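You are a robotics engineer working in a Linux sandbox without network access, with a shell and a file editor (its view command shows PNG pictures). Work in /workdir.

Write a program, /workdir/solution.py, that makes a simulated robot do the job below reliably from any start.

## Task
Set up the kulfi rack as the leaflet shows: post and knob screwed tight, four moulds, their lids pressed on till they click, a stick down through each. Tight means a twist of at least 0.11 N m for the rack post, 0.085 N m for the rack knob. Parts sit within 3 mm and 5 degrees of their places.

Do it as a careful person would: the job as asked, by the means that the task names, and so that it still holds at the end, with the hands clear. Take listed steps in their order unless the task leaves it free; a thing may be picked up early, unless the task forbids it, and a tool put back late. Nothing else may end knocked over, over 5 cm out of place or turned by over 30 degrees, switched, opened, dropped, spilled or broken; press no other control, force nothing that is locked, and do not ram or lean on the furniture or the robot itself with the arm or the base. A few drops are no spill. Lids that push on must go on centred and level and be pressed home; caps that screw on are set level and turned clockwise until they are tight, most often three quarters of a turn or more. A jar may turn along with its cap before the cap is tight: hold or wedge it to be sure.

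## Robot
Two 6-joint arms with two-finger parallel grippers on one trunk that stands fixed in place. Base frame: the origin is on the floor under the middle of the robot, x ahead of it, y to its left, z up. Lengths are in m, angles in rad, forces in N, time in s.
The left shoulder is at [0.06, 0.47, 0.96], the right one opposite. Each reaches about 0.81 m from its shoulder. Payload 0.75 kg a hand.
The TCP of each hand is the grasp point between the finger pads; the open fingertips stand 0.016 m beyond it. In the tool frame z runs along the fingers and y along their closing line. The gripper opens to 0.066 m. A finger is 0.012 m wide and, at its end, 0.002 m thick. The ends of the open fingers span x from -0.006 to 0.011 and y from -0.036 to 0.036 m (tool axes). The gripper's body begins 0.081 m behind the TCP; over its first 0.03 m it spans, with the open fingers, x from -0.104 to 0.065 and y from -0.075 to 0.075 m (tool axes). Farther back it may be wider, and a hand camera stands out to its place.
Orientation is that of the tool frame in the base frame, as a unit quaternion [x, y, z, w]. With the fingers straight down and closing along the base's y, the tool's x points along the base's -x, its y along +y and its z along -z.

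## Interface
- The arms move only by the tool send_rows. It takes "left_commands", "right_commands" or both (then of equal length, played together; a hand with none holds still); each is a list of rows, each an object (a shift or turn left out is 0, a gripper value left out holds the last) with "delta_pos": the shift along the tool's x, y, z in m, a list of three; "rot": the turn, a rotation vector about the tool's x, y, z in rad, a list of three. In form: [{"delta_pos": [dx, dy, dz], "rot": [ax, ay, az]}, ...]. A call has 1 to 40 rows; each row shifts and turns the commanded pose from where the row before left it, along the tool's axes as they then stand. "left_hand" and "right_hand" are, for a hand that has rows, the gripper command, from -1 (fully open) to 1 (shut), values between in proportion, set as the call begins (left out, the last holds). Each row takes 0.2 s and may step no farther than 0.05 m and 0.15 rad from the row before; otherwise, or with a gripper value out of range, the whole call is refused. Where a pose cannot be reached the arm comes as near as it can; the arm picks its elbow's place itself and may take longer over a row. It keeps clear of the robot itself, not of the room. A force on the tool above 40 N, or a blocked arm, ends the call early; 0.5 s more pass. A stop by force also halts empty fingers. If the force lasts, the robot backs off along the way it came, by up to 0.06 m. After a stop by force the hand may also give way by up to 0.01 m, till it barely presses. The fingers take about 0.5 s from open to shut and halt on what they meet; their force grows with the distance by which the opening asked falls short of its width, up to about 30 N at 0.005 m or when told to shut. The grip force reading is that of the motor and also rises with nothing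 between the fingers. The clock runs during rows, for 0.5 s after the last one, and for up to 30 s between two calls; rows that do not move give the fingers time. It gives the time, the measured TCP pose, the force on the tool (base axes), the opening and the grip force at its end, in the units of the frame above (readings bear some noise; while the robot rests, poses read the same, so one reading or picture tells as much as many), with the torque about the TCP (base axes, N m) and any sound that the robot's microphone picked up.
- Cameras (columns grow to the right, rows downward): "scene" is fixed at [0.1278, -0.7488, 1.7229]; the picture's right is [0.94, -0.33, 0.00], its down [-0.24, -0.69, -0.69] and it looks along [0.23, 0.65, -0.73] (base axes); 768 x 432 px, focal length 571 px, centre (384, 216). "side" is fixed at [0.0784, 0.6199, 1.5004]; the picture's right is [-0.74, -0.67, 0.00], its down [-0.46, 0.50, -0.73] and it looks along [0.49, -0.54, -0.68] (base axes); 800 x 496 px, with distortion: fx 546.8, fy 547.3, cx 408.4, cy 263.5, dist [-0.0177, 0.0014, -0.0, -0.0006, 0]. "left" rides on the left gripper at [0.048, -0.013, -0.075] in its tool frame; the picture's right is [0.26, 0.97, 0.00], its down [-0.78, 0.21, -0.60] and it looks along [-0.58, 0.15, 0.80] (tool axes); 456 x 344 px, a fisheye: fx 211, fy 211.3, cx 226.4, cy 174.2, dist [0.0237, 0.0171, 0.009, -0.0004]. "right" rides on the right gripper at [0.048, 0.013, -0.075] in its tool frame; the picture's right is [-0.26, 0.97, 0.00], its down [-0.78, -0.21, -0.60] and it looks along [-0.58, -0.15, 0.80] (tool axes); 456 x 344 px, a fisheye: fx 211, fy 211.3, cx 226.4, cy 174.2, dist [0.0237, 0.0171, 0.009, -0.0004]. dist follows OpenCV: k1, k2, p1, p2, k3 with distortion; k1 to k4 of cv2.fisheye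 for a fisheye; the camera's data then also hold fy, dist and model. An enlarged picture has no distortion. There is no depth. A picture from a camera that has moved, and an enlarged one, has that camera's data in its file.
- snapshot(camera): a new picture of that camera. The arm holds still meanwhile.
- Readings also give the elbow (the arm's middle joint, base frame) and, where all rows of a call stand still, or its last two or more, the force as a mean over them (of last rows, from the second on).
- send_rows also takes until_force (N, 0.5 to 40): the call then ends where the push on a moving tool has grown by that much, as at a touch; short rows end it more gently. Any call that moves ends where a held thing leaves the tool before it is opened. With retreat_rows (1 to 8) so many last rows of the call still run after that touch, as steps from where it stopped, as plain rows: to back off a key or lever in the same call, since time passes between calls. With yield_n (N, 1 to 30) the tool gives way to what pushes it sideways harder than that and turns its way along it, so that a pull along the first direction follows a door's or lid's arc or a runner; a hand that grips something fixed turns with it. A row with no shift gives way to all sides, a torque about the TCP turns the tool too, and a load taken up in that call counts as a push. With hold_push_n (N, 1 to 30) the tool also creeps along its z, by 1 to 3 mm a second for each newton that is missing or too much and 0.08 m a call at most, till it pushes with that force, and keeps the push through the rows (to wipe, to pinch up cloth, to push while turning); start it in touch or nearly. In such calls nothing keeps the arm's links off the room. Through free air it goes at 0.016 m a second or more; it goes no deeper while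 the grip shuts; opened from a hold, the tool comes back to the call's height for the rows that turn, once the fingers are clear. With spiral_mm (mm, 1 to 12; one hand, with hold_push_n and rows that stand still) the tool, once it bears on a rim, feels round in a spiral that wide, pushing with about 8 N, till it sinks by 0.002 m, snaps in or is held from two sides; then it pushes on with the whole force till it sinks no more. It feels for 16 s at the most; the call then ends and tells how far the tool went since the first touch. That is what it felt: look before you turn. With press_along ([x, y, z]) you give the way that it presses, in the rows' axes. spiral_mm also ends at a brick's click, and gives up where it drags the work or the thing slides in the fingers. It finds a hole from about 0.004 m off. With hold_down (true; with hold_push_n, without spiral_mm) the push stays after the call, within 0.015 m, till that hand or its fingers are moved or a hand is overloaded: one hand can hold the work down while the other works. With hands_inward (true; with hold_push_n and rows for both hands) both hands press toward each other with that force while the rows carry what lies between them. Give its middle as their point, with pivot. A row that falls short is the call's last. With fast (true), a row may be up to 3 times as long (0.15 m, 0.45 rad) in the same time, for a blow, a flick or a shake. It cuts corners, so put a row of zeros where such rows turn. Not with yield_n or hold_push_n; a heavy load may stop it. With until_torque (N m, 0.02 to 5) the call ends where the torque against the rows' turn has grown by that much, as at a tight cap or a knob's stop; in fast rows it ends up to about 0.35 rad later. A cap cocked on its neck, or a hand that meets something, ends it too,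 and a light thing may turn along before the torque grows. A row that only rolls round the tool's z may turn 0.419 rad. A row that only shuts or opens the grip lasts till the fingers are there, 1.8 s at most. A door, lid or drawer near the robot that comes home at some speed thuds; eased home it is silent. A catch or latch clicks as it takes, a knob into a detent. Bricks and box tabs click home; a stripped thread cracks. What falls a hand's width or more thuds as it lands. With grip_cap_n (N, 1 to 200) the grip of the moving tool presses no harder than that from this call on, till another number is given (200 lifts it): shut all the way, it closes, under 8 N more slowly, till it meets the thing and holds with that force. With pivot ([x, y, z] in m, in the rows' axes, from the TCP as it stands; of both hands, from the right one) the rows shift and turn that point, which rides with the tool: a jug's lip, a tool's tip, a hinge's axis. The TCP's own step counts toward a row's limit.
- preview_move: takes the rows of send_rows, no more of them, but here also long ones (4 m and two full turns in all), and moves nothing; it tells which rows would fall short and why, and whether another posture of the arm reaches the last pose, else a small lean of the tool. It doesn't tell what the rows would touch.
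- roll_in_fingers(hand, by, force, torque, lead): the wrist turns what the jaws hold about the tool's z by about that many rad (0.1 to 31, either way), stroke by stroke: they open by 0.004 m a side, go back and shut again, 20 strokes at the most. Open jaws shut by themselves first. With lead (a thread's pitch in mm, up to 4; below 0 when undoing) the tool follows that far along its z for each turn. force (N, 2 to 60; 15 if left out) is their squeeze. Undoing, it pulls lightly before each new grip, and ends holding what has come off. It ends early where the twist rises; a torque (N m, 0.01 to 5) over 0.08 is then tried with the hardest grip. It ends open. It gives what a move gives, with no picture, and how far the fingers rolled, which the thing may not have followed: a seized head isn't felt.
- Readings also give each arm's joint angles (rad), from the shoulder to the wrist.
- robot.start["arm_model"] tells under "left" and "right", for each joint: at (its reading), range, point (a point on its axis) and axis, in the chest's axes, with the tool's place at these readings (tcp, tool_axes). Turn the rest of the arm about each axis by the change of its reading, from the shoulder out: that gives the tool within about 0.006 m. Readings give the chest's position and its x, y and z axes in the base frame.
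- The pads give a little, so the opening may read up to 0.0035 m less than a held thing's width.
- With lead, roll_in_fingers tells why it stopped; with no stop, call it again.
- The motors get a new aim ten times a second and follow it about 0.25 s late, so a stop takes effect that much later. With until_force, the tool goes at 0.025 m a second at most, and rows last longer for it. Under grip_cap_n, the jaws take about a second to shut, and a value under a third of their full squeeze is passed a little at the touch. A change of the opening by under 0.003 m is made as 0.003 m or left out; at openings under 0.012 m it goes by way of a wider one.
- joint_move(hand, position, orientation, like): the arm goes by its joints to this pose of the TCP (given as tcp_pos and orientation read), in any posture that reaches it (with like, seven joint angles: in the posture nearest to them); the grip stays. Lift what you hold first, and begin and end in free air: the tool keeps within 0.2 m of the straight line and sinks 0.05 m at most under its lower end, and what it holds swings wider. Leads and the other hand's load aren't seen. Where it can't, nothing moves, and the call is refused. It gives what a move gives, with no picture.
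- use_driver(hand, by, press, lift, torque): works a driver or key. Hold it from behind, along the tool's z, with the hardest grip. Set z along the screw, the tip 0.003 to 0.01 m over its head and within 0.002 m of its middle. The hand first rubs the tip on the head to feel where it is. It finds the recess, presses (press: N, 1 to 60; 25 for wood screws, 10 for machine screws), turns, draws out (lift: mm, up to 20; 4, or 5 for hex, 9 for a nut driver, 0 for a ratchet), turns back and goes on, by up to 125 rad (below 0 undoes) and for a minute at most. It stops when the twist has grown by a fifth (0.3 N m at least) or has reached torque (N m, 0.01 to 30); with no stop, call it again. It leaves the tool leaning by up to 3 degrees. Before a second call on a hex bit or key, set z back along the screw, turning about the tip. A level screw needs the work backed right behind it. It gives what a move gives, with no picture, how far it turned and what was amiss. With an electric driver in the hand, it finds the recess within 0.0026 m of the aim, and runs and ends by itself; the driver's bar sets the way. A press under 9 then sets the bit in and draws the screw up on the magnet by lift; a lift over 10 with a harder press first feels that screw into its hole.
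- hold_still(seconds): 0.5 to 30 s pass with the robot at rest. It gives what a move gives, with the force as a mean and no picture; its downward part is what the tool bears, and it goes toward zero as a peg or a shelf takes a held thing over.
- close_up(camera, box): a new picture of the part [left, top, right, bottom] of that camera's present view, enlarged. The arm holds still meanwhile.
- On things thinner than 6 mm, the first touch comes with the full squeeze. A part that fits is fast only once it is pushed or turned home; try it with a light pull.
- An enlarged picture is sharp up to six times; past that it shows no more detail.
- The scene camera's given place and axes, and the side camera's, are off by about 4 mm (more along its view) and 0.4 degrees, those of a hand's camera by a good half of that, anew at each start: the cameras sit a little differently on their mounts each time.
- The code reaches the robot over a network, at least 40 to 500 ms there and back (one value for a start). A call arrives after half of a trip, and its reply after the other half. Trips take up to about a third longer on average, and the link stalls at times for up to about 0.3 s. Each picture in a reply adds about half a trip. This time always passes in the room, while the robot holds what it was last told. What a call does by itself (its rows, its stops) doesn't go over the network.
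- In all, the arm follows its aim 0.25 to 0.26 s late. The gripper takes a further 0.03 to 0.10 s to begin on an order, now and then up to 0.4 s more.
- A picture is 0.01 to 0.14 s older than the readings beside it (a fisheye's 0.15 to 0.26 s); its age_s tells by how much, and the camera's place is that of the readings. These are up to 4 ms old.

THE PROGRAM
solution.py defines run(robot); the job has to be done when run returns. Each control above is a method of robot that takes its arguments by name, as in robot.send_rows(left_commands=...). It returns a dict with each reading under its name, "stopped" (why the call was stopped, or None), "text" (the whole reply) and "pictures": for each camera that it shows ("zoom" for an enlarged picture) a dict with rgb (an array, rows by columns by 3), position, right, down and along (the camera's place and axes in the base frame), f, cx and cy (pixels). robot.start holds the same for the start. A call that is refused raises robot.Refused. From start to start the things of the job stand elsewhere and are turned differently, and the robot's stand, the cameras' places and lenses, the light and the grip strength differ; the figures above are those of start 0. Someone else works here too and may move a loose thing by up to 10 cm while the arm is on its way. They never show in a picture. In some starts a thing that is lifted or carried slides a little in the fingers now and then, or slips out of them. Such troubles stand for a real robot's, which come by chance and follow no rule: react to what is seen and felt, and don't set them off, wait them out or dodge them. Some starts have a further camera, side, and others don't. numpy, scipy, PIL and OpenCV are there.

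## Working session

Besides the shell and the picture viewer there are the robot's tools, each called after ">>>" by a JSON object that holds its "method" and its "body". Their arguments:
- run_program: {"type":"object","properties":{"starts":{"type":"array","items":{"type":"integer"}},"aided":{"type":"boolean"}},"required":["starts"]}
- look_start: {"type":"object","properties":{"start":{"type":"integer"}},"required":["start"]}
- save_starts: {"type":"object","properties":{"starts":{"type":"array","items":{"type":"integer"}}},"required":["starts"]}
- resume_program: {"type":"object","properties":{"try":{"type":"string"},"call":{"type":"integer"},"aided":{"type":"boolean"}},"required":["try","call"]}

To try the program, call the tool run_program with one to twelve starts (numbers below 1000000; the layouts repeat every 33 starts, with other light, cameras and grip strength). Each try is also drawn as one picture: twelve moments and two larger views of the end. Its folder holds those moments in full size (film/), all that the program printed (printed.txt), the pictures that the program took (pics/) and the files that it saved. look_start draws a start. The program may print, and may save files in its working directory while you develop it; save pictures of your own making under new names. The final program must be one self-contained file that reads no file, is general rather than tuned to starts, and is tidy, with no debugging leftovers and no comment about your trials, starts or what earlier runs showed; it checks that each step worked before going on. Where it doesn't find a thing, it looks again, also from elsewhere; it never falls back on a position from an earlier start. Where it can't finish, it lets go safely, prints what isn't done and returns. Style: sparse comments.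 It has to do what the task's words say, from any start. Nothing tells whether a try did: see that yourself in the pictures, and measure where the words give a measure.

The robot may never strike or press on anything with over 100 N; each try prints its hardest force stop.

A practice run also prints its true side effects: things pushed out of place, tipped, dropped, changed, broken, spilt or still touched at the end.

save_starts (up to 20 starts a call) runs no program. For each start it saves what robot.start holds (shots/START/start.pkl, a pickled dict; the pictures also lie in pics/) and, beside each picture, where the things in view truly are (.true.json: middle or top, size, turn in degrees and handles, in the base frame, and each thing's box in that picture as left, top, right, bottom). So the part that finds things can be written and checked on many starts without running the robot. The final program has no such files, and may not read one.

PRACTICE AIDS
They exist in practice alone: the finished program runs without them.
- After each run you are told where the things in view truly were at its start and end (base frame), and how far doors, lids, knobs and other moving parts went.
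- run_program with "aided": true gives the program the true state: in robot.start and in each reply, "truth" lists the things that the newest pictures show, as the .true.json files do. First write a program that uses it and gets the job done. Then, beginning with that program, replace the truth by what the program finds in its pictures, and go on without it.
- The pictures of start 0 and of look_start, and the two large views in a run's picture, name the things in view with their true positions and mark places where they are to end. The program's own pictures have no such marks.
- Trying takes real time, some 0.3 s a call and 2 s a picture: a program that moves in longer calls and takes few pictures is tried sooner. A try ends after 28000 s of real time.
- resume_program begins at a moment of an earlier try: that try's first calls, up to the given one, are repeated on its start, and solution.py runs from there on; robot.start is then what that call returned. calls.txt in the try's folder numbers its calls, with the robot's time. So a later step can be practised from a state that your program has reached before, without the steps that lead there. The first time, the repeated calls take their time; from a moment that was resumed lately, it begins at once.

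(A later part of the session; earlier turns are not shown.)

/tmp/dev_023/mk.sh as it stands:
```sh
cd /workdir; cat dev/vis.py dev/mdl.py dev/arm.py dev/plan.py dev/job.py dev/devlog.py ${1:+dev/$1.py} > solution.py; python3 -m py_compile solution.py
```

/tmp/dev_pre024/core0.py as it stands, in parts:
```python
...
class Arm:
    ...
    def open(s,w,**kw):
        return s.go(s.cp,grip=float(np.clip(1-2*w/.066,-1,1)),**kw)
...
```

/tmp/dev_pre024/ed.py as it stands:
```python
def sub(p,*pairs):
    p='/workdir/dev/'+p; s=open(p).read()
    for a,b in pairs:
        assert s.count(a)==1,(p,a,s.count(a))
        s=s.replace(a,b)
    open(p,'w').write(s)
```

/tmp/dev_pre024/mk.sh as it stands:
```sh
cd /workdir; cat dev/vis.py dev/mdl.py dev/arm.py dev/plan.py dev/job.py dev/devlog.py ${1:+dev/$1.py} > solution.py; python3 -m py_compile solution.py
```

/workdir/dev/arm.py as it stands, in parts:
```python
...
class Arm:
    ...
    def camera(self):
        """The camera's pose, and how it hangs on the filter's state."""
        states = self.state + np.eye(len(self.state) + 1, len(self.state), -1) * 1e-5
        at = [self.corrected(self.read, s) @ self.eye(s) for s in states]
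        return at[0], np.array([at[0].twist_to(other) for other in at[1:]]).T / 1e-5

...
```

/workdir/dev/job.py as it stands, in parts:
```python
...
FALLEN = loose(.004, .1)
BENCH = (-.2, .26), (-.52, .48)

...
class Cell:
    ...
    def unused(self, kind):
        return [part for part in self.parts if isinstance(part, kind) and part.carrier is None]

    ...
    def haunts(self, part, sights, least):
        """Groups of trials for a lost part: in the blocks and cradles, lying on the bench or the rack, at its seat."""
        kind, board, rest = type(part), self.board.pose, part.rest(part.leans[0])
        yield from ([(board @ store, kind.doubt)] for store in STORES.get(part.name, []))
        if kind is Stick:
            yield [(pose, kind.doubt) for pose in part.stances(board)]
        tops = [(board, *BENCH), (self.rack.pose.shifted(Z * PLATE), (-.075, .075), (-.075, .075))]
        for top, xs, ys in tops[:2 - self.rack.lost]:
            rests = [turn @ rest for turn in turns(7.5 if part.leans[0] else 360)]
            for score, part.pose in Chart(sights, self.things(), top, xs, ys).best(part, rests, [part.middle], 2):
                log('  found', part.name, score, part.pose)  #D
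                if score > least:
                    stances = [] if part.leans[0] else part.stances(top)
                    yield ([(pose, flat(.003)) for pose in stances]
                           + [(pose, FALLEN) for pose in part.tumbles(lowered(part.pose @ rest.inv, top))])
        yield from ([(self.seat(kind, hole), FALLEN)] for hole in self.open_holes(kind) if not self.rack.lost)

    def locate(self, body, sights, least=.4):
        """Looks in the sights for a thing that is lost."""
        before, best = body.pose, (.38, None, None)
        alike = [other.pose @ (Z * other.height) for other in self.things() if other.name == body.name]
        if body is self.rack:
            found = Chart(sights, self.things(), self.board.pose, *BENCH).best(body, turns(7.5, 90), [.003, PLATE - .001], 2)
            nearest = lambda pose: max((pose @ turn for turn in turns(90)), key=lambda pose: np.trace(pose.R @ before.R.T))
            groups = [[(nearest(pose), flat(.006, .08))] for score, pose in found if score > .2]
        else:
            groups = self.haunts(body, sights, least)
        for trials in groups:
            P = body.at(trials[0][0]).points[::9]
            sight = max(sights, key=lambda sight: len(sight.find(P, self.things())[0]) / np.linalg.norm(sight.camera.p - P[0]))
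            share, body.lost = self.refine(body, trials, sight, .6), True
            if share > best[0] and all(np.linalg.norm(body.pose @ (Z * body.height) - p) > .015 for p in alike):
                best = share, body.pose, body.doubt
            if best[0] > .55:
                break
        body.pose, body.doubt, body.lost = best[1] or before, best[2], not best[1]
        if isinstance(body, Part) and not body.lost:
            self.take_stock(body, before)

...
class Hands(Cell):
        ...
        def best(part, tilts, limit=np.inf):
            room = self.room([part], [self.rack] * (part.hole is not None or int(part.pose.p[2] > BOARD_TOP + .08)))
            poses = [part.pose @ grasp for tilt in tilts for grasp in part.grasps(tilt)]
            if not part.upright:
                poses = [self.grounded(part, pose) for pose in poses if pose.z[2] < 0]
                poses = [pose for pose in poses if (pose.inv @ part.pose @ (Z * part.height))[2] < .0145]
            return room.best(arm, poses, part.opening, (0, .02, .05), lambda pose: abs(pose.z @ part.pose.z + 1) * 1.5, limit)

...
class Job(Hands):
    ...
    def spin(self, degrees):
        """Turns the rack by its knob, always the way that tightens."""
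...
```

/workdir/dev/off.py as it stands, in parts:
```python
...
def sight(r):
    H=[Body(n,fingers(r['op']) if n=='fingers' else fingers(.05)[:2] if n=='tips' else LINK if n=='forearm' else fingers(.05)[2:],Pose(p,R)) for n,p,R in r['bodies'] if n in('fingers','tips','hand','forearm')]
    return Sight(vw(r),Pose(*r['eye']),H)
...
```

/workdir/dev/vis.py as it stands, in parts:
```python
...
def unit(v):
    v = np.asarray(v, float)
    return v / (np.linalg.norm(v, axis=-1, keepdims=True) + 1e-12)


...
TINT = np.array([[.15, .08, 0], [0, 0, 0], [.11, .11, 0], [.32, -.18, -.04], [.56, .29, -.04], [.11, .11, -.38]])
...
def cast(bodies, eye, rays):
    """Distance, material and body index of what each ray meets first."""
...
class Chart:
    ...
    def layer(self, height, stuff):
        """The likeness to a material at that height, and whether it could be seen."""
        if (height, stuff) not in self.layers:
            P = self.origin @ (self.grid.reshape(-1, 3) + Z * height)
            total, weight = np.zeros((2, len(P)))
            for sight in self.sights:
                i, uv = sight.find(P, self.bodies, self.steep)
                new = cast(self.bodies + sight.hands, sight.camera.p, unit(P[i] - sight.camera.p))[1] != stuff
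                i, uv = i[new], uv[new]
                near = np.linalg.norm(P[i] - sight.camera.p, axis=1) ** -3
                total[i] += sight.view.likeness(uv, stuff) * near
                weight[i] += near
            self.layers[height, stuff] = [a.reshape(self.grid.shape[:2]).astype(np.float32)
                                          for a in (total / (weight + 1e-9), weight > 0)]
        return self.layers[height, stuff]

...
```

```bash
cd /workdir; sed -n 481,980p dev/job.py
```

```text
        return fit

    def aim(self, arm, foot):
        """The hand's pose with the held part's foot at a point, righting the part if it leans."""
        part = arm.part
        if (part.carried @ part.local.z)[2] < np.cos(.025):
            part.carried = swing(part.carried @ part.local.z, Z) @ part.carried
        return Pose(foot - part.carried @ (part.local @ part.foot), part.carried)

    def let_go(self, arm, carrier, pose):
        part, arm.part = arm.part, None
        part.ride(carrier)
        part.pose = pose
        arm.grip(part.opening - .006)
        arm.move(arm.pose.lifted(.04), step=.006)
        arm.clear = 0

    def put_down(self, arm, place):
        """Sets the held part on the bench."""
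        part = arm.part
        place = (self.berth(arm, part, part.local.inv, place)[0] or place @ part.local.inv) @ part.local
        at = lambda height: place.shifted(Z * height) @ part.local.inv
        self.go(arm, at(.05), then=[at(0)])
        self.measure(arm, slide=.002, pivot=.05)
        self.review()
        arm.move(at(.04), at(.005))
        arm.move(at(-.001), step=.002, free=False)
        self.let_go(arm, None, place)
        part.lost = True
        self.look(arm)
        self.locate(part, [self.sight])

    def watch_over(self, arm, mouth, at, under):
        """Sets the other hand where it sees a mouth, aslant to this hand's own view; tells whether it could."""
        part, watcher = arm.part, self.other(arm)
        poses = (arm.pose, at.shifted(Z * part.entry), at)[:2 + isinstance(part, Stick)]
        own = unit(mouth - poses[1] @ arm.mount.p)
        points = mouth + np.vstack([ring(z, .014)[0][::14] for z in (-.004, .004)])
        aslant = lambda pose: (beyond(abs(unit(mouth - pose @ watcher.mount.p) @ own), .55, .15)
                               + beyond(np.linalg.norm(mouth - pose.p), .15, .08))
        keep = [body for pose in poses for body in arm.bodies(pose, part.opening)]
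        return self.watch(watcher, points, (50, 65), (.14, .2), [part] + under, keep, aslant)

    def hover(self, arm, seat, under, within, watched=True):
        """Brings the held part's foot just over the mouth of a seat; returns that mouth, and again if the other hand sees it."""
        part = arm.part
        mouth = seat @ (part.foot + Z * part.entry)
        off = lambda: apart(part.pose @ part.foot, mouth)
        at = self.berth(arm, part, part.local.inv, seat, under)[0]
        if not at:
            raise Trouble(f'no room for the hand with the {part.name}')
        part.carried, part.drop = at.R, (at @ part.local).p[2] - seat.p[2]
        self.go(arm, self.aim(arm, mouth + Z * .035 + (mouth - self.rack.pose.p) * [.3, .3, 0]), then=[at])
        if self.belied(self.measure(arm, slide=.002, pivot=.05), self.rack, .4):
            before = self.rack.pose
            self.check_rack(self.look(arm, {self.rack: flat(.005, .06)}))
            if np.linalg.norm(before @ [.05, .05, 0] - self.rack.pose @ [.05, .05, 0]) > .003:
                raise Trouble('the rack has shifted')
        point = mouth if watched and self.watch_over(arm, mouth, at, under) else None
        for height in .018, .011, .007, .005, .004:
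            arm.move(self.aim(arm, mouth + Z * height))
            self.measure(arm, under, point)
            log('over', (part.pose @ part.foot - mouth) * 1000, part.pose.z)  #D
            if height < .015 and off() < within and part.pose.z[2] > np.cos(.035):
                break
        for heights in [.003], [.013, .008, .003], [.013, .008, .003]:
            for height in heights:
                arm.move(self.aim(arm, mouth + Z * height))
            log('over', (part.pose @ part.foot - mouth) * 1000, part.pose.z)  #D
            if off() < within + .0012:
                break
        return mouth, point

    def enter(self, arm, mouth, depth, under, point):
        """Lowers the held part's foot that deep into a mouth, feeling round for it if need be."""
        part, low = arm.part, mouth - Z * (depth + .002)
        circle = [low + .0012 * (X * np.cos(a) + Y * np.sin(a)) for a in np.linspace(0, 2 * np.pi, 9)]
        for way in [low], circle + [low]:
            arm.move(*[self.aim(arm, p) for p in way], step=.001, free=False)
            self.measure(arm, under, point, .001, .02)
            foot = part.pose @ part.foot
            log('enter', (foot - mouth) * 1000, part.pose.z)  #D
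            if mouth[2] - foot[2] > .55 * depth and apart(foot, mouth) < .0025:
                return
            if apart(foot, mouth) > .004:
                break
        raise Trouble(f'the {part.name} did not go in')

    def straddle(self, part):
        """Sets the open right hand upright round the post or the knob."""
        arm = self.right
        R = pointing(bearing(arm.shoulder, part.pose.p), 0)
        at = lambda height: Pose(part.pose @ [0, 0, part.height + part.depth + height], R)
        if np.linalg.norm(arm.pose.p - at(.045).p) > .012:
            self.go(arm, at(.045), part.opening, [at(0) @ turn for turn in turns(60)])
        self.check_rack(self.look(arm, {self.rack: flat(.003, .03)}))
        self.review()
        if self.in_way(self.rack.pose.p, .004):
            raise Trouble('something lies too near the rack')
        arm.move(at(.02), opening=part.opening)
        self.look(arm)
        arm.move(at(.005))
        arm.settle(at(0), .0008)

    def leave_rack(self, doubt):
        """Lifts the open right hand, and finds the rack, whose turn is known only to within doubt."""
        arm = self.right
        arm.roll(-arm.angles[5])
        arm.move(arm.pose.shifted(Z * .045), step=.006)
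        self.look(arm, only=[self.board, self.blocks] + self.unused(Mould))
        trials = [(self.rack.pose @ Pose(R=about(2, a)), flat(.004, .08)) for a in np.arange(-doubt, doubt + .01, .2)]
        self.refine(self.rack, trials, self.sight)
        self.check_rack(self.look(arm, {self.rack: flat(.002, .02)}))

    def clearance(self, body, spot):
        """How far a body keeps from the rack while that is slid to the spot and turned there."""
        P, way = body.points[::3, :2], np.linspace(self.rack.pose.p, spot, 8)[1:, :2]
        slid = np.abs((P[:, None] - way) @ self.rack.pose.R[:2, :2]).max(2).min() - .072
        return min(slid, np.linalg.norm(P - spot[:2], axis=1).min() - .102)

    def in_way(self, spot, margin):
        return [part for part in self.unused((Lid, Knob)) if not part.lost and self.clearance(part, spot) < margin]


# ---------------------------------------------------------------- the job

class Job(Hands):
    spot = None

    def survey(self):
        self.find_board()
        for kind, seats in STORES.items():
            for part, seat in zip([part for part in self.parts if part.name == kind], seats):
                part.pose, part.lost = self.board.pose @ seat, False
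        self.search(4)

    def choose_spot(self):
        """Where the rack is within easy reach of both arms and free to turn."""
        def cost(spot):
            free = min(self.clearance(body, spot) for body in [self.blocks, self.cradles] + self.unused(Mould))
            return (beyond(apart(spot, self.right.shoulder), .47, .03) + beyond(apart(spot, self.left.shoulder), .63, .05)
                    + beyond(-spot[0], -.36, .02) + beyond(-free, -.03, .01)
                    + 1.2 * len(self.in_way(spot, .012)) + 3 * apart(spot, self.rack.pose.p))

        return min((self.board.pose @ [u, v, 0] for u in np.arange(-.09, .07, .015) for v in np.arange(-.2, .07, .015)), key=cost)

    def make_room(self, spot, margin):
        """Puts aside what lies in the rack's way."""
        for _ in range(5):
            self.search()
            if not (self.left.part or self.right.part or self.in_way(spot, margin)):
                return
            self.put_aside(self.in_way(spot, margin), spot)
        raise Trouble('the way is still not clear')

    def choices(self, parts):
        """What each arm could best take, or what one holds, as (arm, part, holds)."""
        found = [(arm, arm.part, [(0, arm.part.local.inv)]) for arm in self.arms if arm.part]
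        return found or [choice for choice in [(arm, *self.holds(arm, parts)) for arm in self.arms] if choice[2]]

    def put_aside(self, parts, spot):
        """Takes the handiest of the parts, or what is in hand, to a free place."""
        ways = [(cost, arm, part, grasp) for arm, part, holds in self.choices(parts) for cost, grasp in holds]
        found, limit = None, np.inf
        for cost, arm, part, grasp in sorted(ways, key=lambda way: way[0])[:8]:
            for price, place in self.free_places(part, spot, arm):
                if cost + price < limit:
                    total = cost + price + self.berth(arm, part, grasp, place, limit=limit - cost - price)[1]
                    if total < limit:
                        found, limit = (arm, part, grasp, place), total
        if not found:
            raise Trouble('no way to put a part aside')
        arm, part, grasp, place = found
        log('## clear', part.name, part.pose, arm.name, place, limit)  #D
        if not arm.part:
            self.pick(arm, part, grasp)
        self.put_down(arm, place)

    def uncover(self, parts):
        """If the sticks hinder taking the parts, moves the worst of them to the post's empty block."""
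        def cost(stick):
            stick.lost = True
            least = min([holds[0][0] for _, _, holds in self.choices(parts)], default=np.inf)
            stick.lost = False
            return least

        now, sticks = cost(Stick()), self.unused(Stick)
        if now > 3 and sticks and not self.block_taken():
            stick = min(sticks, key=cost)
            log('uncover', now, cost(stick))  #D
            if cost(stick) + 2.5 < now:
                self.put_aside([stick], self.spot)

    def free_places(self, part, spot, arm):
        """The best few places on the board for putting a part aside, as (cost, pose); lying, its foot is toward the arm."""
        others = Obstacles([body for body in self.things([part]) if body in self.parts + [self.blocks, self.cradles]])
        user = {Knob: self.left, Lid: self.right}.get(type(part), arm)
        grid = [self.board.pose @ [u, v, 0] for u, v in product(np.arange(-.14, .15, .02), np.arange(-.39, .4, .02))]
        reach = lambda p: (beyond(apart(p, user.shoulder), .4, .15) + beyond(apart(p, arm.shoulder), .5, .08)
                           + 2 * apart(p, part.pose.p))
        grid = [p for p in grid if reach(p) < 12 and apart(p, spot) > .148]
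        ways = [(0, 0)] * (not part.leans[0]) + [(part.leans[0] or part.leans[1], skew) for skew in (-50, 0, 50)] * (part.name != 'lid')
        best = [(0, self.board.pose @ STORES['post'][0])] * (isinstance(part, (Post, Stick)) and not self.block_taken())
        for lean, skew in ways:
            found, rest = [], part.rest(lean)
            for p in grid[::1 + 2 * bool(lean)]:
                body = part.at(Pose(p, about(2, np.radians(bearing(arm.shoulder, p) + skew))) @ rest)
                on_board = (np.abs(self.board.pose.inv @ body.points)[:, :2] < BOARD_HALF).all()
                free = on_board and self.clearance(body, spot) > .02 and others.gap([body], .05, .008)
                if free > .008:
                    found.append((reach(p) + beyond(-free, -.05, .025) + 4 * bool(lean), body.pose))
            best += sorted(found, key=lambda pair: pair[0])[:3 if lean else 6]
        return best

    def block_taken(self):
        hole = self.board.pose @ STORES['post'][0]
        return any(part.upright and apart(part.pose.p, hole.p) < .015 for part in self.unused((Post, Stick)))

    def bring_rack(self):
        """Slides the rack to the work spot, by the web between two holes."""
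        arm, rack = self.right, self.rack
        self.search()
        self.spot = self.choose_spot()
        log('spot', self.spot * 1000, [apart(self.spot, a.shoulder).round(3) for a in self.arms])  #D
        self.make_room(self.spot, .012)
        if apart(self.spot, rack.pose.p) < .01:
            return
        grasps = [turn @ Pose([-.038, 0, PLATE + .006], pointing(0, tilt)) for turn in turns(90) for tilt in range(0, 50, 10)]
        shift = (self.spot - rack.pose.p) * [1, 1, 0]
        pose = self.room([rack]).best(arm, [rack.pose @ grasp for grasp in grasps], .058,
                                      extra=lambda pose: 5 * pose.z[2] + arm.strain(pose.shifted(shift)))[0]
        if not pose:
            raise Trouble('the rack is out of reach')
        grasp = rack.pose.inv @ pose
        self.go(arm, pose.shifted(Z * .05), .058, [pose, pose.shifted(shift)])
        self.check_rack(self.look(arm, {rack: flat(.003, .02)}))
        self.review()
        arm.settle((rack.pose @ grasp).shifted(Z * .022), .0015, .003)
        self.look(arm)
        arm.move(rack.pose @ grasp)
        arm.grip(0)
        if not .028 < arm.opening < .039:
            raise Trouble('the fingers missed the rack')
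        held = arm.pose.inv @ rack.pose
        try:
            arm.move(arm.pose.shifted((self.spot - rack.pose.p) * [1, 1, 0] + Z * .002), step=.005, free=False)
        finally:
            pose = arm.pose @ held
            rack.pose = Pose([*pose.p[:2], BOARD_TOP], swing(pose.z, Z) @ pose.R)
        arm.grip(.058)
        arm.move(arm.pose.shifted(Z * .05), step=.006, still=2)
        self.check_rack(self.look(arm, {rack: flat(.005, .06)}))
        if apart(self.spot, rack.pose.p) > .02:
            raise Trouble('the rack did not come along')

    def below(self, kind, hole):
        """What a part of that kind is put on."""
        parts = [part for part in self.parts if part.hole == hole and part.carrier is self.rack]
        return {Knob: parts, Stick: [part for part in parts if isinstance(part, Lid)]}.get(kind) or parts + [self.rack]

    def fetch(self, kind):
        """Takes a part of that kind in hand, after turning the rack if need be; returns the arm and the hole to fill."""
        if any(arm.part and not isinstance(arm.part, kind) for arm in self.arms):
            self.put_aside([], self.spot)
        self.search()
        if kind is Lid:
            self.uncover(self.unused(Lid))
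        for may_turn in kind not in (Post, Knob) and not self.right.part, False, False:
            self.search()
            holes = self.open_holes(kind)
            hands = self.choices([part for part in self.unused(kind) if part.hole] or self.unused(kind))
            if not hands and may_turn:
                self.spin(30)
            if not hands:
                raise Trouble(f'no way to take a {kind.__name__.lower()}')
            easiest = min(hands, key=lambda hand: hand[2][0][0])
            ways = []
            for (arm, part, holds), hole in product(hands, holes):
                way = (easiest[2][0][0] + 3 if may_turn else np.inf,)
                for cost, grasp in holds:
                    if cost < way[0]:
                        cost += self.berth(arm, part, grasp, self.seat(kind, hole), self.below(kind, hole), way[0] - cost)[1]
                        way = (cost, arm, part, grasp, hole) if cost < way[0] else way
                ways += [way] * (len(way) > 1)
            log('plan', kind.__name__, easiest[0].name, easiest[2][0][0], [(round(float(w[0]), 1), w[1].name[0]) for w in ways])  #D
            if ways:
                far = lambda way: apart(self.seat(kind, way[4]).p, way[1].shoulder)
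                _, arm, part, grasp, hole = min(ways, key=lambda way: way[0] - 30 * far(way) * may_turn)
                if not arm.part:
                    self.pick(arm, part, grasp)
                return arm, hole
            if not may_turn or kind is Lid and easiest[2][0][0] > 1 and len(easiest[2]) < 5:
                self.put_aside([easiest[1]], self.spot)
            else:
                self.offer(easiest[0], holes)
        raise Trouble(f'no way to bring a {kind.__name__.lower()} to its place')

    def offer(self, arm, holes):
        """Turns the rack till these holes face the arm."""
        def aside(turn):
            at = self.rack.pose
            angles = [bearing(at.p, at @ [*hole, 0]) - turn - bearing(at.p, arm.shoulder) for hole in holes]
            return sorted(abs((a + 180) % 360 - 180) for a in angles)[:2][-1] + turn / 50

        self.spin(min(range(15, 266, 5), key=aside))

    def spin(self, degrees):
        """Turns the rack by its knob, always the way that tightens."""
        angle, knob, hand = np.radians(degrees), self.parts[1], self.right
        log('## spin', degrees)  #D
        if not self.left.part:
            self.make_room(self.rack.pose.p, .006)
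        self.straddle(knob)
        hand.roll(-angle / 2 - hand.angles[5])
        hand.grip(0)
        back = (self.spot - self.rack.pose.p) * [1, 1, 0]
        hand.move(hand.pose.shifted(Z * .007 + unit(back) * min(np.linalg.norm(back), .005)), free=False)
        before = hand.angles[5]
        try:
            hand.roll(angle, .15)
        finally:
            self.rack.pose = self.rack.pose @ Pose(R=about(2, before - hand.angles[5]))
        hand.grip(knob.opening)
        self.leave_rack(.2)

    def release(self, arm, hole, watched, height=0.):
        """Lets the held part go at its seat, or that far above it, and looks whether it sits there; if not, it counts as lost."""
        part, arm.part.hole = arm.part, hole
        seat = lambda: self.seat(type(part), hole).shifted(Z * height)
        self.let_go(arm, self.rack, seat())
        free = {self.rack: flat(.001, .01), part: np.diag([.001, .001, .003, .03, .03, .001])}
        fit = self.look(self.other(arm) if watched else arm, free, focus=(seat() @ (part.foot + Z * (part.entry + .01)), .06))
        off, share = seat().inv @ part.pose, fit.seen(part)
        log('left at', off, share)  #D
        if not isinstance(part, Lid) and (share < .2 or abs(off.p[2]) > .004 or off.z[2] < np.cos(.12)):
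            part.ride(None)
            part.lost = True
            raise Trouble(f'the {part.name} does not sit right')
        part.pose = seat()

    def set_on(self, kind):
        """Stands the post or the knob on its stud."""
        arm, hole = self.fetch(kind)
        part, under = arm.part, self.below(kind, hole)
        mouth, point = self.hover(arm, self.seat(kind, hole), under, .0008)
        self.enter(arm, mouth, part.catch, under, point)
        part.turned = 0
        self.release(arm, hole, point is not None, kind.entry - kind.catch)

    def screw(self, part):
        """Turns the post or the knob down, till it is so tight that the rack turns along under the hand's push."""
        arm = self.right
        self.search()
        if apart(self.rack.pose.p, self.spot) > .04:
            self.bring_rack()
        if part.carrier is not self.rack:
            self.set_on(type(part))
        self.make_room(self.rack.pose.p, .006)
        self.straddle(part)
        arm.roll(-2.4 - arm.angles[5])
        twist = lambda: arm.reply['right_wrist_torque'][2]
        tight = False
        while not tight and part.turned < part.thread + 14:
            for i, angle in enumerate([4.8] if part.turned + 6 < part.thread else [1.2] * 4):
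                part.turned += arm.roll(angle, .4, .00016, .0015 * (i == 0), None if i else 0)
                log('  turned', part.turned, twist(), arm.opening * 1000)  #D
                if not arm.holds(part):
                    part.ride(None)
                    part.lost = True
                    raise Trouble(f'the {part.name} is not on its stud')
                if twist() > .13:
                    tight = self.tighten(twist)
                    break
            arm.send([arm.aim @ Pose(-Z * .0015)] * (1 + 4 * tight), part.opening if tight else None)
            if not tight:
                arm.roll(-2.4 - arm.angles[5], opening=part.opening - .008)
        part.local = Pose(Z * (part.level + (part.entry - part.catch) * (part.turned < .7 * part.thread)))
        self.leave_rack(.8)
        if not tight or part.turned < .7 * part.thread:
            part.turned = 0
            raise Trouble(f'the {part.name} did not screw down')

    def tighten(self, twist):
        """Pushes harder, which holds the rack better, till the twist is well over what is asked."""
        arm, pushed = self.right, 0
        for push in 0, .003, .003, .004:
            if arm.angles[5] < 2.65:
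                arm.roll(.25, .1, press=push)
                pushed += push
                log('  twist', twist())  #D
                if twist() > .21 or twist() < .09:
                    break
        tight = twist() > .21
        arm.send([arm.aim @ Pose(-Z * pushed)])
        return tight

    def put_mould(self):
        arm, hole = self.fetch(Mould)
        part, seat = arm.part, self.seat(Mould, hole)
        mouth = self.hover(arm, seat, [self.rack], .004, False)[0]
        for depth in .016, .045:
            arm.move(self.aim(arm, mouth - Z * depth), free=False)
            self.measure(arm, [self.rack], None, .001, .02)
            if (part.pose @ part.foot)[2] > mouth[2] - depth + .01:
                raise Trouble('the mould did not go in')
        arm.move(self.aim(arm, seat @ part.foot + Z * part.drop), step=.003, free=False)
        log('foot', part.drop, (part.pose.p - seat.p) * 1000, part.pose.z)  #D
        self.release(arm, hole, False)

    def put_lid(self):
        arm, hole = self.fetch(Lid)
        part, seat, under = arm.part, self.seat(Lid, hole), self.below(Lid, hole)
        mouth, point = self.hover(arm, seat, under, .001)
        self.enter(arm, mouth, .006, under, point)
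        home = self.aim(arm, seat.p)
        for newtons in 12, 22, 27, 32, 36:
            arm.press(home, newtons)
            if 'snap' in arm.reply['text'] or 'click' in arm.reply['text']:
                break
        else:
            raise Trouble('the lid did not click')
        log('snap', newtons, (part.pose.p - seat.p) * 1000)  #D
        arm.press(home, newtons + 3)
        arm.press(arm.pose, 0)
        self.release(arm, hole, point is not None)

    def put_stick(self):
        arm, hole = self.fetch(Stick)
        part, seat, under = arm.part, self.seat(Stick, hole), self.below(Stick, hole)
        mouth, point = self.hover(arm, seat, under, .0012)
        self.enter(arm, mouth, .012, under, point)
        arm.move(self.aim(arm, seat.p + Z * .008), free=False)
        for beyond_seat in .003, .008, .014:
            arm.move(self.aim(arm, seat.p - Z * beyond_seat), step=.002, free=False)
            log('foot', (part.pose.p - seat.p) * 1000, part.pose.z)  #D
            if part.pose.p[2] < seat.p[2] + .0015:
                break
        if part.pose.p[2] > seat.p[2] + .006:
            raise Trouble('the stick did not go down')
        self.release(arm, hole, point is not None)

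    def fill(self, kind, count):
        """Sees to it that so many parts of a kind are in the rack."""
        self.search()
        if len(self.placed(kind)) < count:
            {Mould: self.put_mould, Lid: self.put_lid, Stick: self.put_stick}[kind]()

    def recover(self):
        """Brings the hands back into free air, with what they still hold."""
        for arm in self.arms:
            arm.sync()
            if arm.part and not arm.holds(arm.part):
                arm.part.ride(None)
                arm.part.lost, arm.part = True, None
            if not arm.part and arm.squeeze > 5:
                arm.grip(min(arm.opening + .02, WIDEST))
            if arm.pose.p[2] < arm.clear - .005:
                arm.move(arm.pose.shifted(Z * (arm.clear - arm.pose.p[2])), step=.005, free=False)

    def attempt(self, step, tries=10):
        for again in range(tries):
            try:
                if again:
                    self.recover()
                step()
                return True
            except (Trouble, self.robot.Refused) as trouble:
                self.trouble = trouble
                log('TROUBLE', trouble)  #D
        return False

    def stand_down(self):
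        for arm in self.arms:
            if arm.part:
                self.put_down(arm, arm.part.origin)
        for arm in self.arms:
            self.park(arm)

    def run(self):
        post, knob = self.parts[:2]
        steps = [('finding the parts', self.survey), ('bringing the rack within reach', self.bring_rack),
                 ('the post', partial(self.screw, post)), ('the knob', partial(self.screw, knob))]
        steps += [(f'{kind.__name__.lower()} {n}', partial(self.fill, kind, n)) for kind in (Mould, Lid, Stick) for n in range(1, 5)]
        self.recover()
        for i, (name, step) in enumerate(steps):
            mark(self, name)  #D
            if not self.attempt(step):
                print(f'Stopped, as {self.trouble}. Not done:', ', '.join(name for name, _ in steps[i:]))
                self.attempt(self.recover, 1)
                break
        else:
            print('The kulfi rack is set up.')
        self.attempt(self.stand_down, 3)


def run(robot):
    Job(robot).run()
```

```bash
cd /workdir; cat dev/ed.py dev/drops.py dev/devlog.py dev/mockall.sh; cat /tmp/p5.py; cat dev/off.py
```

```text
def sub(p,*pairs):
    p='/workdir/dev/'+p; s=open(p).read()
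    for a,b in pairs:
        assert s.count(a)==1,(p,a,s.count(a))
        s=s.replace(a,b)
    open(p,'w').write(s)
RNG=np.random.default_rng(); DONE={}
def hook(J,arm):
    p=arm.part; n=DONE[p.name]=DONE.get(p.name,0)+1; u=RNG.random()
    drop=n==1 and u<dict(post=.4,knob=.5,mould=.5,lid=.4,stick=.8)[p.name] or n==3 and p.name in('mould','stick') and u<.4
    if not drop and u<.75: return
    log('## HOOK','drop' if drop else 'slide',p.name)
    held=arm.opening
    if drop and p.name in('post','stick','knob'): arm.move(arm.pose.twisted(np.r_[RNG.normal(0,.004,2),0,RNG.normal(0,.05,3)]))
    row=lambda v,k: arm.note(J.robot.send_rows(**{arm.name+'_commands':[{}]*k,arm.name+'_hand':v}))
    if drop: row(1-2*min(held+.008,.066)/.066,2)
    else: row(1-2*min(p.width+RNG.uniform(-.0008,.0001),.066)/.066,1)
    arm.grip(0)
import pickle, time, traceback
LOG=open('log.txt','w'); REC=[]; FR=[]; NOW=[0]; TRUTH={}
def fmt(x):
    if isinstance(x,Pose): return f'<{np.round(x.p*1000,1).tolist()} z{np.round(x.z,3).tolist()}>'.replace(', ',' ')
    if isinstance(x,np.ndarray): return '['+' '.join(f'{v:.4g}' for v in np.round(x.ravel(),3 if abs(x).max()<1.01 else 2 if abs(x).max()<7 else 1)+0)+']'
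    if isinstance(x,(float,np.floating)): return f'{x:.3g}'
    if isinstance(x,(tuple,list)): return '('+' '.join(fmt(v) for v in x)+')'
    return str(x)
def log(*a): print(*[fmt(x) for x in a],file=LOG,flush=True)
def trace(A,aim,what,*a):
    r=A.reply; e=aim.twist_to(A.read); NOW[0]=r['time_s']
    extra=[l for l in r['text'].split('\n') if not l.startswith(('stops so far','left_','right_','chest','time_s','left joints','right joints'))]
    log(' .',round(r['time_s']),A.name[0],what,*[x for x in a if x],(A.pose.p*1000).round(1),'lag',(e[:3]*1000).round(),'F',A.force.round(),'Tz',r[A.name+'_wrist_torque'][2],'op',round(A.opening*1e4)/10,round(A.squeeze),*extra)
def record(A,pic,box,reply,cam=None):
    pic=dict(pic); pic['rgb']=cv2.imencode('.jpg',np.ascontiguousarray(pic['rgb'][...,::-1]),[1,93,cv2.IMWRITE_JPEG_SAMPLING_FACTOR,0x111111])[1]
    REC.append(dict(pic=pic,cam=cam or A.name,zoom=box,arm=A.name,op=A.opening,hand=(A.pose.p,A.pose.R),eye=(A.camera()[0].p,A.camera()[0].R),truth=reply.get('truth'),t=NOW[0]))
def sighted(A,f,before,free):
    t=before.twist_to(f.camera.pose); o=f.outlines[0]
    REC[-1].update(eye=(f.camera.pose.p,f.camera.pose.R),uv=o.uv.astype(np.float32),w=f.weight.astype(np.float32),bodies=[(b.name,b.pose.p,b.pose.R) for b in f.bodies],before=(before.p,before.R))
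    log('pic',len(REC)-1,A.name[0],'zoom' if REC[-1]['zoom'] else '',(t[:3]*1000).round(1),np.degrees(t[3:]).round(1),len(f.weight),round(float(f.weight.mean()),2) if len(f.weight) else 0,*[(b.name,b.pose,int((f.owner==f.bodies.index(b)).sum()),round(float(f.seen(b)),2)) for b in free])
def friction(A,free,start,goal):
    q=A.angles; FR.append(dict(arm=A.name,q=q,load=A.loads(q),lag=A.joints(A.aim)[0]-q,side=A.side.copy(),free=free,moved=q-start,miss=A.chain(goal)[0].p-A.read.p,slack=A.slack.copy()))
STOP=None
def mark(J,name):
    log('##',name,'t',round(NOW[0]),'cpu',round(time.process_time()))
    if name==STOP: raise Trouble('stop')
def run(robot):
    try: Job(robot).run()
    except Exception: log(traceback.format_exc()); print('CRASH',traceback.format_exc()[-150:])
    finally:
        mark(None,'end'); pickle.dump(dict(rec=REC,start=robot.start,fr=FR),open('rec.pkl','wb'))
def hook(J,arm): pass
export OMP_NUM_THREADS=1 OPENBLAS_NUM_THREADS=1; cp /workdir/solution.py /tmp/sol_mock.py; mkdir -p /tmp/mock
echo "$@" | tr ' ' '\n' | xargs -P2 -I{} sh -c 'timeout 1200 python3 /workdir/dev/mock.py {} > /tmp/mock/{}.out 2>&1'
exec(open('/workdir/dev/off.py').read())
ims=[]
for run,idx in (('023_start144',(56,60,62)),('023_start53',(75,77,79))):
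  D=rec(run)
  for i in idx:
    J=state(D,max(i,76) if '53' in run else i); s=sight(D['rec'][i]); m=[p for p in J.parts if p.lost][0]; t=time.time()
    J.locate(m,[s]); print(run,i,m.lost,fmt(m.pose),m.doubt is FALLEN,round(time.time()-t,1))
    if not m.lost: print('   holds',[[(round(float(c),1),round(np.degrees(np.arccos(-g.z[2])))) for c,g in J.holds(a,[m])[1]][:4] for a in J.arms])
    ims.append(overlay(J,s,[m],520))
mont(ims,3,520,'/tmp/a.png',list(range(6)))
import sys,pickle,json,glob,os,time; os.makedirs('/tmp/off',exist_ok=True); os.chdir('/tmp/off')
exec(compile(open('/workdir/solution.py').read(),'/workdir/solution.py','exec'))
np.set_printoptions(suppress=True,precision=3,linewidth=200)
class R0:
    Refused=KeyError
    def __init__(s,n): s.start=pickle.load(open(f'/workdir/shots/{n%33}/start.pkl','rb'))
def job(n):
    J=Job(R0(n)); th={}
    for f in glob.glob(f'/workdir/shots/{n%33}/pics/*.true.json'):
        for t in json.load(open(f))['things']: th[(t['name'],tuple(t['centre']))]=t
    T=list(th.values()); B=[t for t in T if t['name']=='green parts board'][0]['centre']; J.board.pose=B=Pose([B[0],B[1],.742])
    J.rack.pose,J.rack.lost=B@Pose([.05,0,0]),False
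    for kind,seats in STORES.items():
        for p,s in zip([p for p in J.parts if p.name==kind],seats): p.pose,p.lost=B@s,False
    L=J.unused(Lid)
    for t in T:
        c=np.array(t['centre'])
        if t['name']=='rack knob': J.parts[1].pose,J.parts[1].lost=Pose([c[0],c[1],.742]),False
        if t['name']=='mould lid': R=rot(Y*np.radians(t['tilt'])); p=L.pop(); p.pose,p.lost=Pose(c-.011*R[:,2],R),False
    return J

_L=log
def log(*a): print(*[fmt(x) for x in a])
def rec(run): return pickle.load(open(glob.glob(f'/workdir/runs/{run}*/rec.pkl')[0],'rb'))
def vw(r): return View({**r['pic'],'rgb':cv2.imdecode(r['pic']['rgb'],1)[...,::-1]})
def sight(r):
    H=[Body(n,fingers(r['op']) if n=='fingers' else fingers(.05)[:2] if n=='tips' else LINK if n=='forearm' else fingers(.05)[2:],Pose(p,R)) for n,p,R in r['bodies'] if n in('fingers','tips','hand','forearm')]
    return Sight(vw(r),Pose(*r['eye']),H)
def state(D,i):
    class Q: start=D['start']; Refused=KeyError
    J=Job(Q); free=list(J.parts)
    for n,p,R in D['rec'][i]['bodies']:
        if n=='board': J.board.pose=Pose(p,R)
        if n=='rack': J.rack.pose,J.rack.lost=Pose(p,R),False; J.spot=p
        for q in free:
            if q.name==n:
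                q.pose,q.lost=Pose(p,R),False; free.remove(q)
                for h in HOLES+[(0,0)]:
                    if np.linalg.norm(J.seat(type(q),h).p-p)<.006: q.ride(J.rack); q.hole=h
                break
    return J
def overlay(J,s,parts,w=456):
    sys.path.insert(0,'/workdir/dev'); im=np.clip(s.view.rgb,0,255).astype(np.uint8)[...,::-1]; k=w/im.shape[1]; im=cv2.resize(im,None,fx=k,fy=k,interpolation=cv2.INTER_CUBIC)
    B=J.things()+s.hands; o=Outline(s.view,s.camera,B,[B.index(p) for p in parts if p in B],1) if any(p in B for p in parts) else None
    for u in ((o.uv+.5)*k-.5 if o else []): cv2.circle(im,(int(u[0]*16),int(u[1]*16)),12,(255,0,0),-1,cv2.LINE_AA,4)
    return im
sys.path.insert(0,'/workdir/dev'); from mont import mont
```

```bash
cd /workdir; cat > /tmp/e.py <<'E'
exec(open('/workdir/dev/ed.py').read())
sub('job.py',
("BENCH = (-.2, .26), (-.52, .48)","BENCH = (-.2, .225), (-.52, .48)"),
("""            if share > best[0] and all(np.linalg.norm(body.pose @ (Z * body.height) - p) > .015 for p in alike):
""","""            sure = body.doubt is not FALLEN or share > .5 - .03 * len(sights)
            if sure and share > best[0] and all(np.linalg.norm(body.pose @ (Z * body.height) - p) > .015 for p in alike):
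"""),
("""            if not hands and may_turn:
                self.spin(30)
            if not hands:
                raise""","""            if not hands:
                for part in self.unused(kind):
                    part.lost = part.doubt is FALLEN
                if may_turn:
                    self.spin(30)
                raise"""),
)
E
python3 /tmp/e.py; sh dev/mk.sh; OMP_NUM_THREADS=1 python3 /tmp/p5.py | grep -v '^  found'; nproc; free -g
```

```text
  refine mould <[479.6 31.7 775.0] z[1.0 0.002 0.0]> (0.47)
  refine mould <[479.4 107.0 774.9] z[1.0 0.002 -0.0]> (0.51)
  refine mould <[479.0 183.0 774.9] z[1.0 0.002 -0.0]> (0.56)
  refine mould <[476.2 261.0 775.0] z[1.0 0.001 -0.0]> (0.21)
  refine mould <[473.6 221.8 775.2] z[0.768 0.633 0.102]> (0.22 0.18 0.26 0.21 0.27 0.24)
  refine mould <[407.5 364.4 756.2] z[-0.975 0.091 0.201]> (0.29 0.24 0.28 0.17 0.29 0.26)
  refine mould <[285.2 -83.7 838.4] z[0.004 0.0 1.0]> (-0.05)
  refine mould <[352.0 -46.4 837.0] z[-0.005 -0.015 1.0]> (0.01)
  refine mould <[321.5 -149.9 838.4] z[0.039 -0.01 0.999]> (0.07)
  refine mould <[400.9 -114.9 838.1] z[-0.198 0.035 0.98]> (0.24)
023_start144 56 True <[0.0 0.0 0.0] z[0.0 0.0 1.0]> False 1.7
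  refine mould <[479.5 32.7 775.0] z[1.0 0.002 -0.0]> (0)
  refine mould <[478.3 107.5 775.0] z[1.0 0.002 0.0]> (0.51)
  refine mould <[478.1 182.8 775.0] z[1.0 0.002 -0.0]> (0.5)
  refine mould <[478.2 260.0 775.0] z[1.0 0.002 -0.0]> (0.18)
  refine mould <[470.0 227.1 779.9] z[0.911 0.053 0.409]> (0.51 0.2 0.58 0.26 0.43 0.22)
023_start144 60 False <[470.0 227.1 779.9] z[0.911 0.053 0.409]> True 1.0
   holds [[(3.7, 70), (4.6, 75), (4.6, 80), (4.7, 85)], []]
  refine mould <[479.3 32.5 774.9] z[1.0 0.002 -0.0]> (0.61)
  refine mould <[479.3 107.6 775.0] z[1.0 0.002 0.0]> (0.51)
  refine mould <[479.2 182.7 775.0] z[1.0 0.002 -0.0]> (0)
  refine mould <[479.1 257.7 775.0] z[1.0 0.002 -0.0]> (0)
  refine mould <[288.2 -87.3 839.8] z[-0.076 0.018 0.997]> (0.33)
  refine mould <[355.3 -47.2 836.9] z[-0.044 -0.051 0.998]> (0.17)
  refine mould <[325.7 -152.2 839.4] z[-0.097 0.06 0.993]> (0.22)
  refine mould <[390.9 -113.7 838.2] z[-0.124 0.034 0.992]> (0.04)
023_start144 62 True <[0.0 0.0 0.0] z[0.0 0.0 1.0]> False 0.9
  refine mould <[418.4 122.3 775.0] z[1.0 -0.001 -0.0]> (0.54)
  refine mould <[414.4 199.0 775.0] z[1.0 -0.002 -0.0]> (0.19)
  refine mould <[414.3 268.8 775.0] z[1.0 -0.001 0.0]> (0.16)
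  refine mould <[414.3 348.3 775.0] z[1.0 -0.002 -0.0]> (0.19)
  refine mould <[591.2 182.2 761.4] z[0.032 0.987 0.155]> (0.42 0.4 0.38 0.34 0.41 0.28)
  refine mould <[566.1 297.8 751.3] z[0.059 0.983 0.172]> (0.41 0.45 0.32 0.42 0.42 0.33)
  refine mould <[346.8 -144.1 838.5] z[-0.001 -0.0 1.0]> (-0.05)
  refine mould <[306.7 -79.6 838.4] z[-0.001 -0.0 1.0]> (-0.05)
023_start53 75 True <[0.0 0.0 0.0] z[0.0 0.0 1.0]> False 1.5
  refine mould <[418.3 121.5 775.0] z[1.0 -0.001 -0.0]> (0.51)
  refine mould <[416.5 196.7 775.0] z[1.0 -0.001 0.0]> (0.21)
  refine mould <[418.5 271.1 775.0] z[1.0 -0.001 -0.0]> (0.08)
  refine mould <[419.1 346.8 775.0] z[1.0 -0.001 0.0]> (0.09)
  refine mould <[584.0 321.2 763.8] z[-0.067 0.965 0.254]> (0.34 0.42 0.35 0.38 0.36 0.24)
  refine mould <[572.8 442.8 775.0] z[0.872 -0.07 0.484]> (0.18 0.18 0.08 0.22 0.18 0.16)
  refine mould <[346.8 -144.1 838.5] z[-0.001 -0.0 1.0]> (-0.05)
  refine mould <[306.7 -79.6 838.4] z[-0.001 -0.0 1.0]> (-0.05)
023_start53 77 True <[0.0 0.0 0.0] z[0.0 0.0 1.0]> False 1.4
  refine mould <[418.3 122.1 775.0] z[1.0 -0.002 0.0]> (0.51)
  refine mould <[416.8 193.5 775.0] z[1.0 -0.001 0.0]> (0.18)
  refine mould <[419.4 271.4 775.0] z[1.0 -0.001 0.0]> (0.08)
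  refine mould <[419.3 347.5 775.0] z[1.0 -0.002 -0.0]> (0.14)
  refine mould <[422.9 167.6 783.8] z[0.864 0.252 0.437]> (0.59 0.23 0.62)
023_start53 79 False <[422.9 167.6 783.8] z[0.864 0.252 0.437]> True 0.9
   holds [[(2.3, 75), (2.4, 80), (2.5, 70), (3.1, 85)], []]
2
               total        used        free      shared  buff/cache   available
Mem:               3           0           3           0           0           3
Swap:              0           0           0
```

```bash
cd /workdir; cat > /tmp/e.py <<'E'
exec(open('/workdir/dev/ed.py').read())
sub('vis.py',
("""                new = cast(self.bodies + sight.hands, sight.camera.p, unit(P[i] - sight.camera.p))[1] != stuff
""","""                behind = cast(self.bodies + sight.hands, sight.camera.p, unit(P[i] - sight.camera.p))[1]
                new = np.linalg.norm(TINT[behind] - TINT[stuff], axis=1) > .06
"""))
sub('job.py',("best(part, rests, [part.middle], 2)","best(part, rests, [part.middle], 3)"))
E
python3 /tmp/e.py; sh dev/mk.sh; OMP_NUM_THREADS=1 python3 /tmp/p5.py | grep -v 'refine.*(-*[0-9.]*)$' | cut -c1-150
```

```text
  found mould 0.575 <[469.0 222.2 767.4] z[0.775 0.597 0.208]>
  refine mould <[473.6 221.8 775.2] z[0.768 0.633 0.102]> (0.22 0.18 0.26 0.21 0.27 0.24)
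  found mould 0.496 <[454.0 207.0 767.4] z[-0.69 -0.693 0.208]>
  refine mould <[453.7 204.4 795.1] z[-0.669 -0.511 0.54]> (0.15 0.16 0.2 0.18 0.15 0.14)
  found mould 0.313 <[466.2 213.1 767.4] z[-0.597 0.775 0.208]>
  found mould 0 <[250.1 -97.4 864.0] z[0.477 -0.854 0.206]>
  found mould 0 <[286.8 -76.9 863.8] z[0.477 -0.854 0.206]>
  found mould 0 <[323.5 -56.5 863.7] z[0.477 -0.854 0.206]>
023_start144 56 True <[0.0 0.0 0.0] z[0.0 0.0 1.0]> False 1.7
  found mould 0.869 <[490.6 223.8 767.4] z[0.978 0.002 0.208]>
  refine mould <[470.0 227.1 779.9] z[0.911 0.053 0.409]> (0.51 0.2 0.58 0.26 0.43 0.22)
023_start144 60 False <[470.0 227.1 779.9] z[0.911 0.053 0.409]> True 1.0
   holds [[(3.7, 70), (4.6, 75), (4.6, 80), (4.7, 85)], []]
  found mould 0.226 <[593.3 -117.4 767.4] z[-0.944 -0.255 0.208]>
  found mould 0.208 <[593.5 -122.0 767.4] z[0.255 -0.944 0.208]>
  found mould 0.141 <[598.6 -113.6 767.4] z[0.775 0.597 0.208]>
  found mould 0.00422 <[347.8 -20.5 863.5] z[-0.766 0.607 0.211]>
  found mould 0.0042 <[362.8 -34.6 863.5] z[0.477 -0.854 0.206]>
  found mould 0.00301 <[351.9 -25.5 863.5] z[0.703 0.681 0.205]>
023_start144 62 True <[0.0 0.0 0.0] z[0.0 0.0 1.0]> False 1.1
  found mould 0.686 <[430.7 160.2 767.4] z[0.904 0.373 0.208]>
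  refine mould <[422.9 166.6 783.1] z[0.868 0.253 0.427]> (0.54 0.27 0.61)
023_start53 75 False <[422.9 166.6 783.1] z[0.868 0.253 0.427]> True 1.0
   holds [[(2.5, 70), (2.8, 75), (3.2, 80), (4.1, 85)], []]
  found mould 0.714 <[433.1 151.0 767.4] z[0.978 -0.001 0.208]>
  refine mould <[427.7 157.6 763.2] z[0.97 0.15 0.191]> (0.48 0.3 0.34 0.3 0.47 0.26)
  found mould 0.617 <[429.9 155.7 767.4] z[-0.126 0.97 0.208]>
  refine mould <[424.3 155.8 763.8] z[-0.07 0.993 0.09]> (0.42 0.34 0.11 0.28 0.41 0.35)
  found mould 0.43 <[428.8 144.0 767.4] z[-0.254 -0.944 0.208]>
  refine mould <[421.8 149.4 785.3] z[-0.174 -0.794 0.582]> (0.21 0.11 0.24 0.11 0.12 0.08)
  found mould 0 <[362.2 -178.2 863.9] z[0.83 0.516 0.209]>
  found mould 0 <[340.0 -142.5 863.9] z[0.83 0.516 0.209]>
  found mould 0 <[317.9 -106.8 863.9] z[0.83 0.516 0.209]>
023_start53 77 False <[427.7 157.6 763.2] z[0.97 0.15 0.191]> True 1.8
   holds [[], []]
  found mould 0.854 <[432.0 171.3 767.4] z[0.945 0.252 0.208]>
  refine mould <[422.9 167.6 783.8] z[0.864 0.252 0.437]> (0.59 0.23 0.62)
023_start53 79 False <[422.9 167.6 783.8] z[0.864 0.252 0.437]> True 0.8
   holds [[(2.3, 75), (2.4, 80), (2.5, 70), (3.1, 85)], []]
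```

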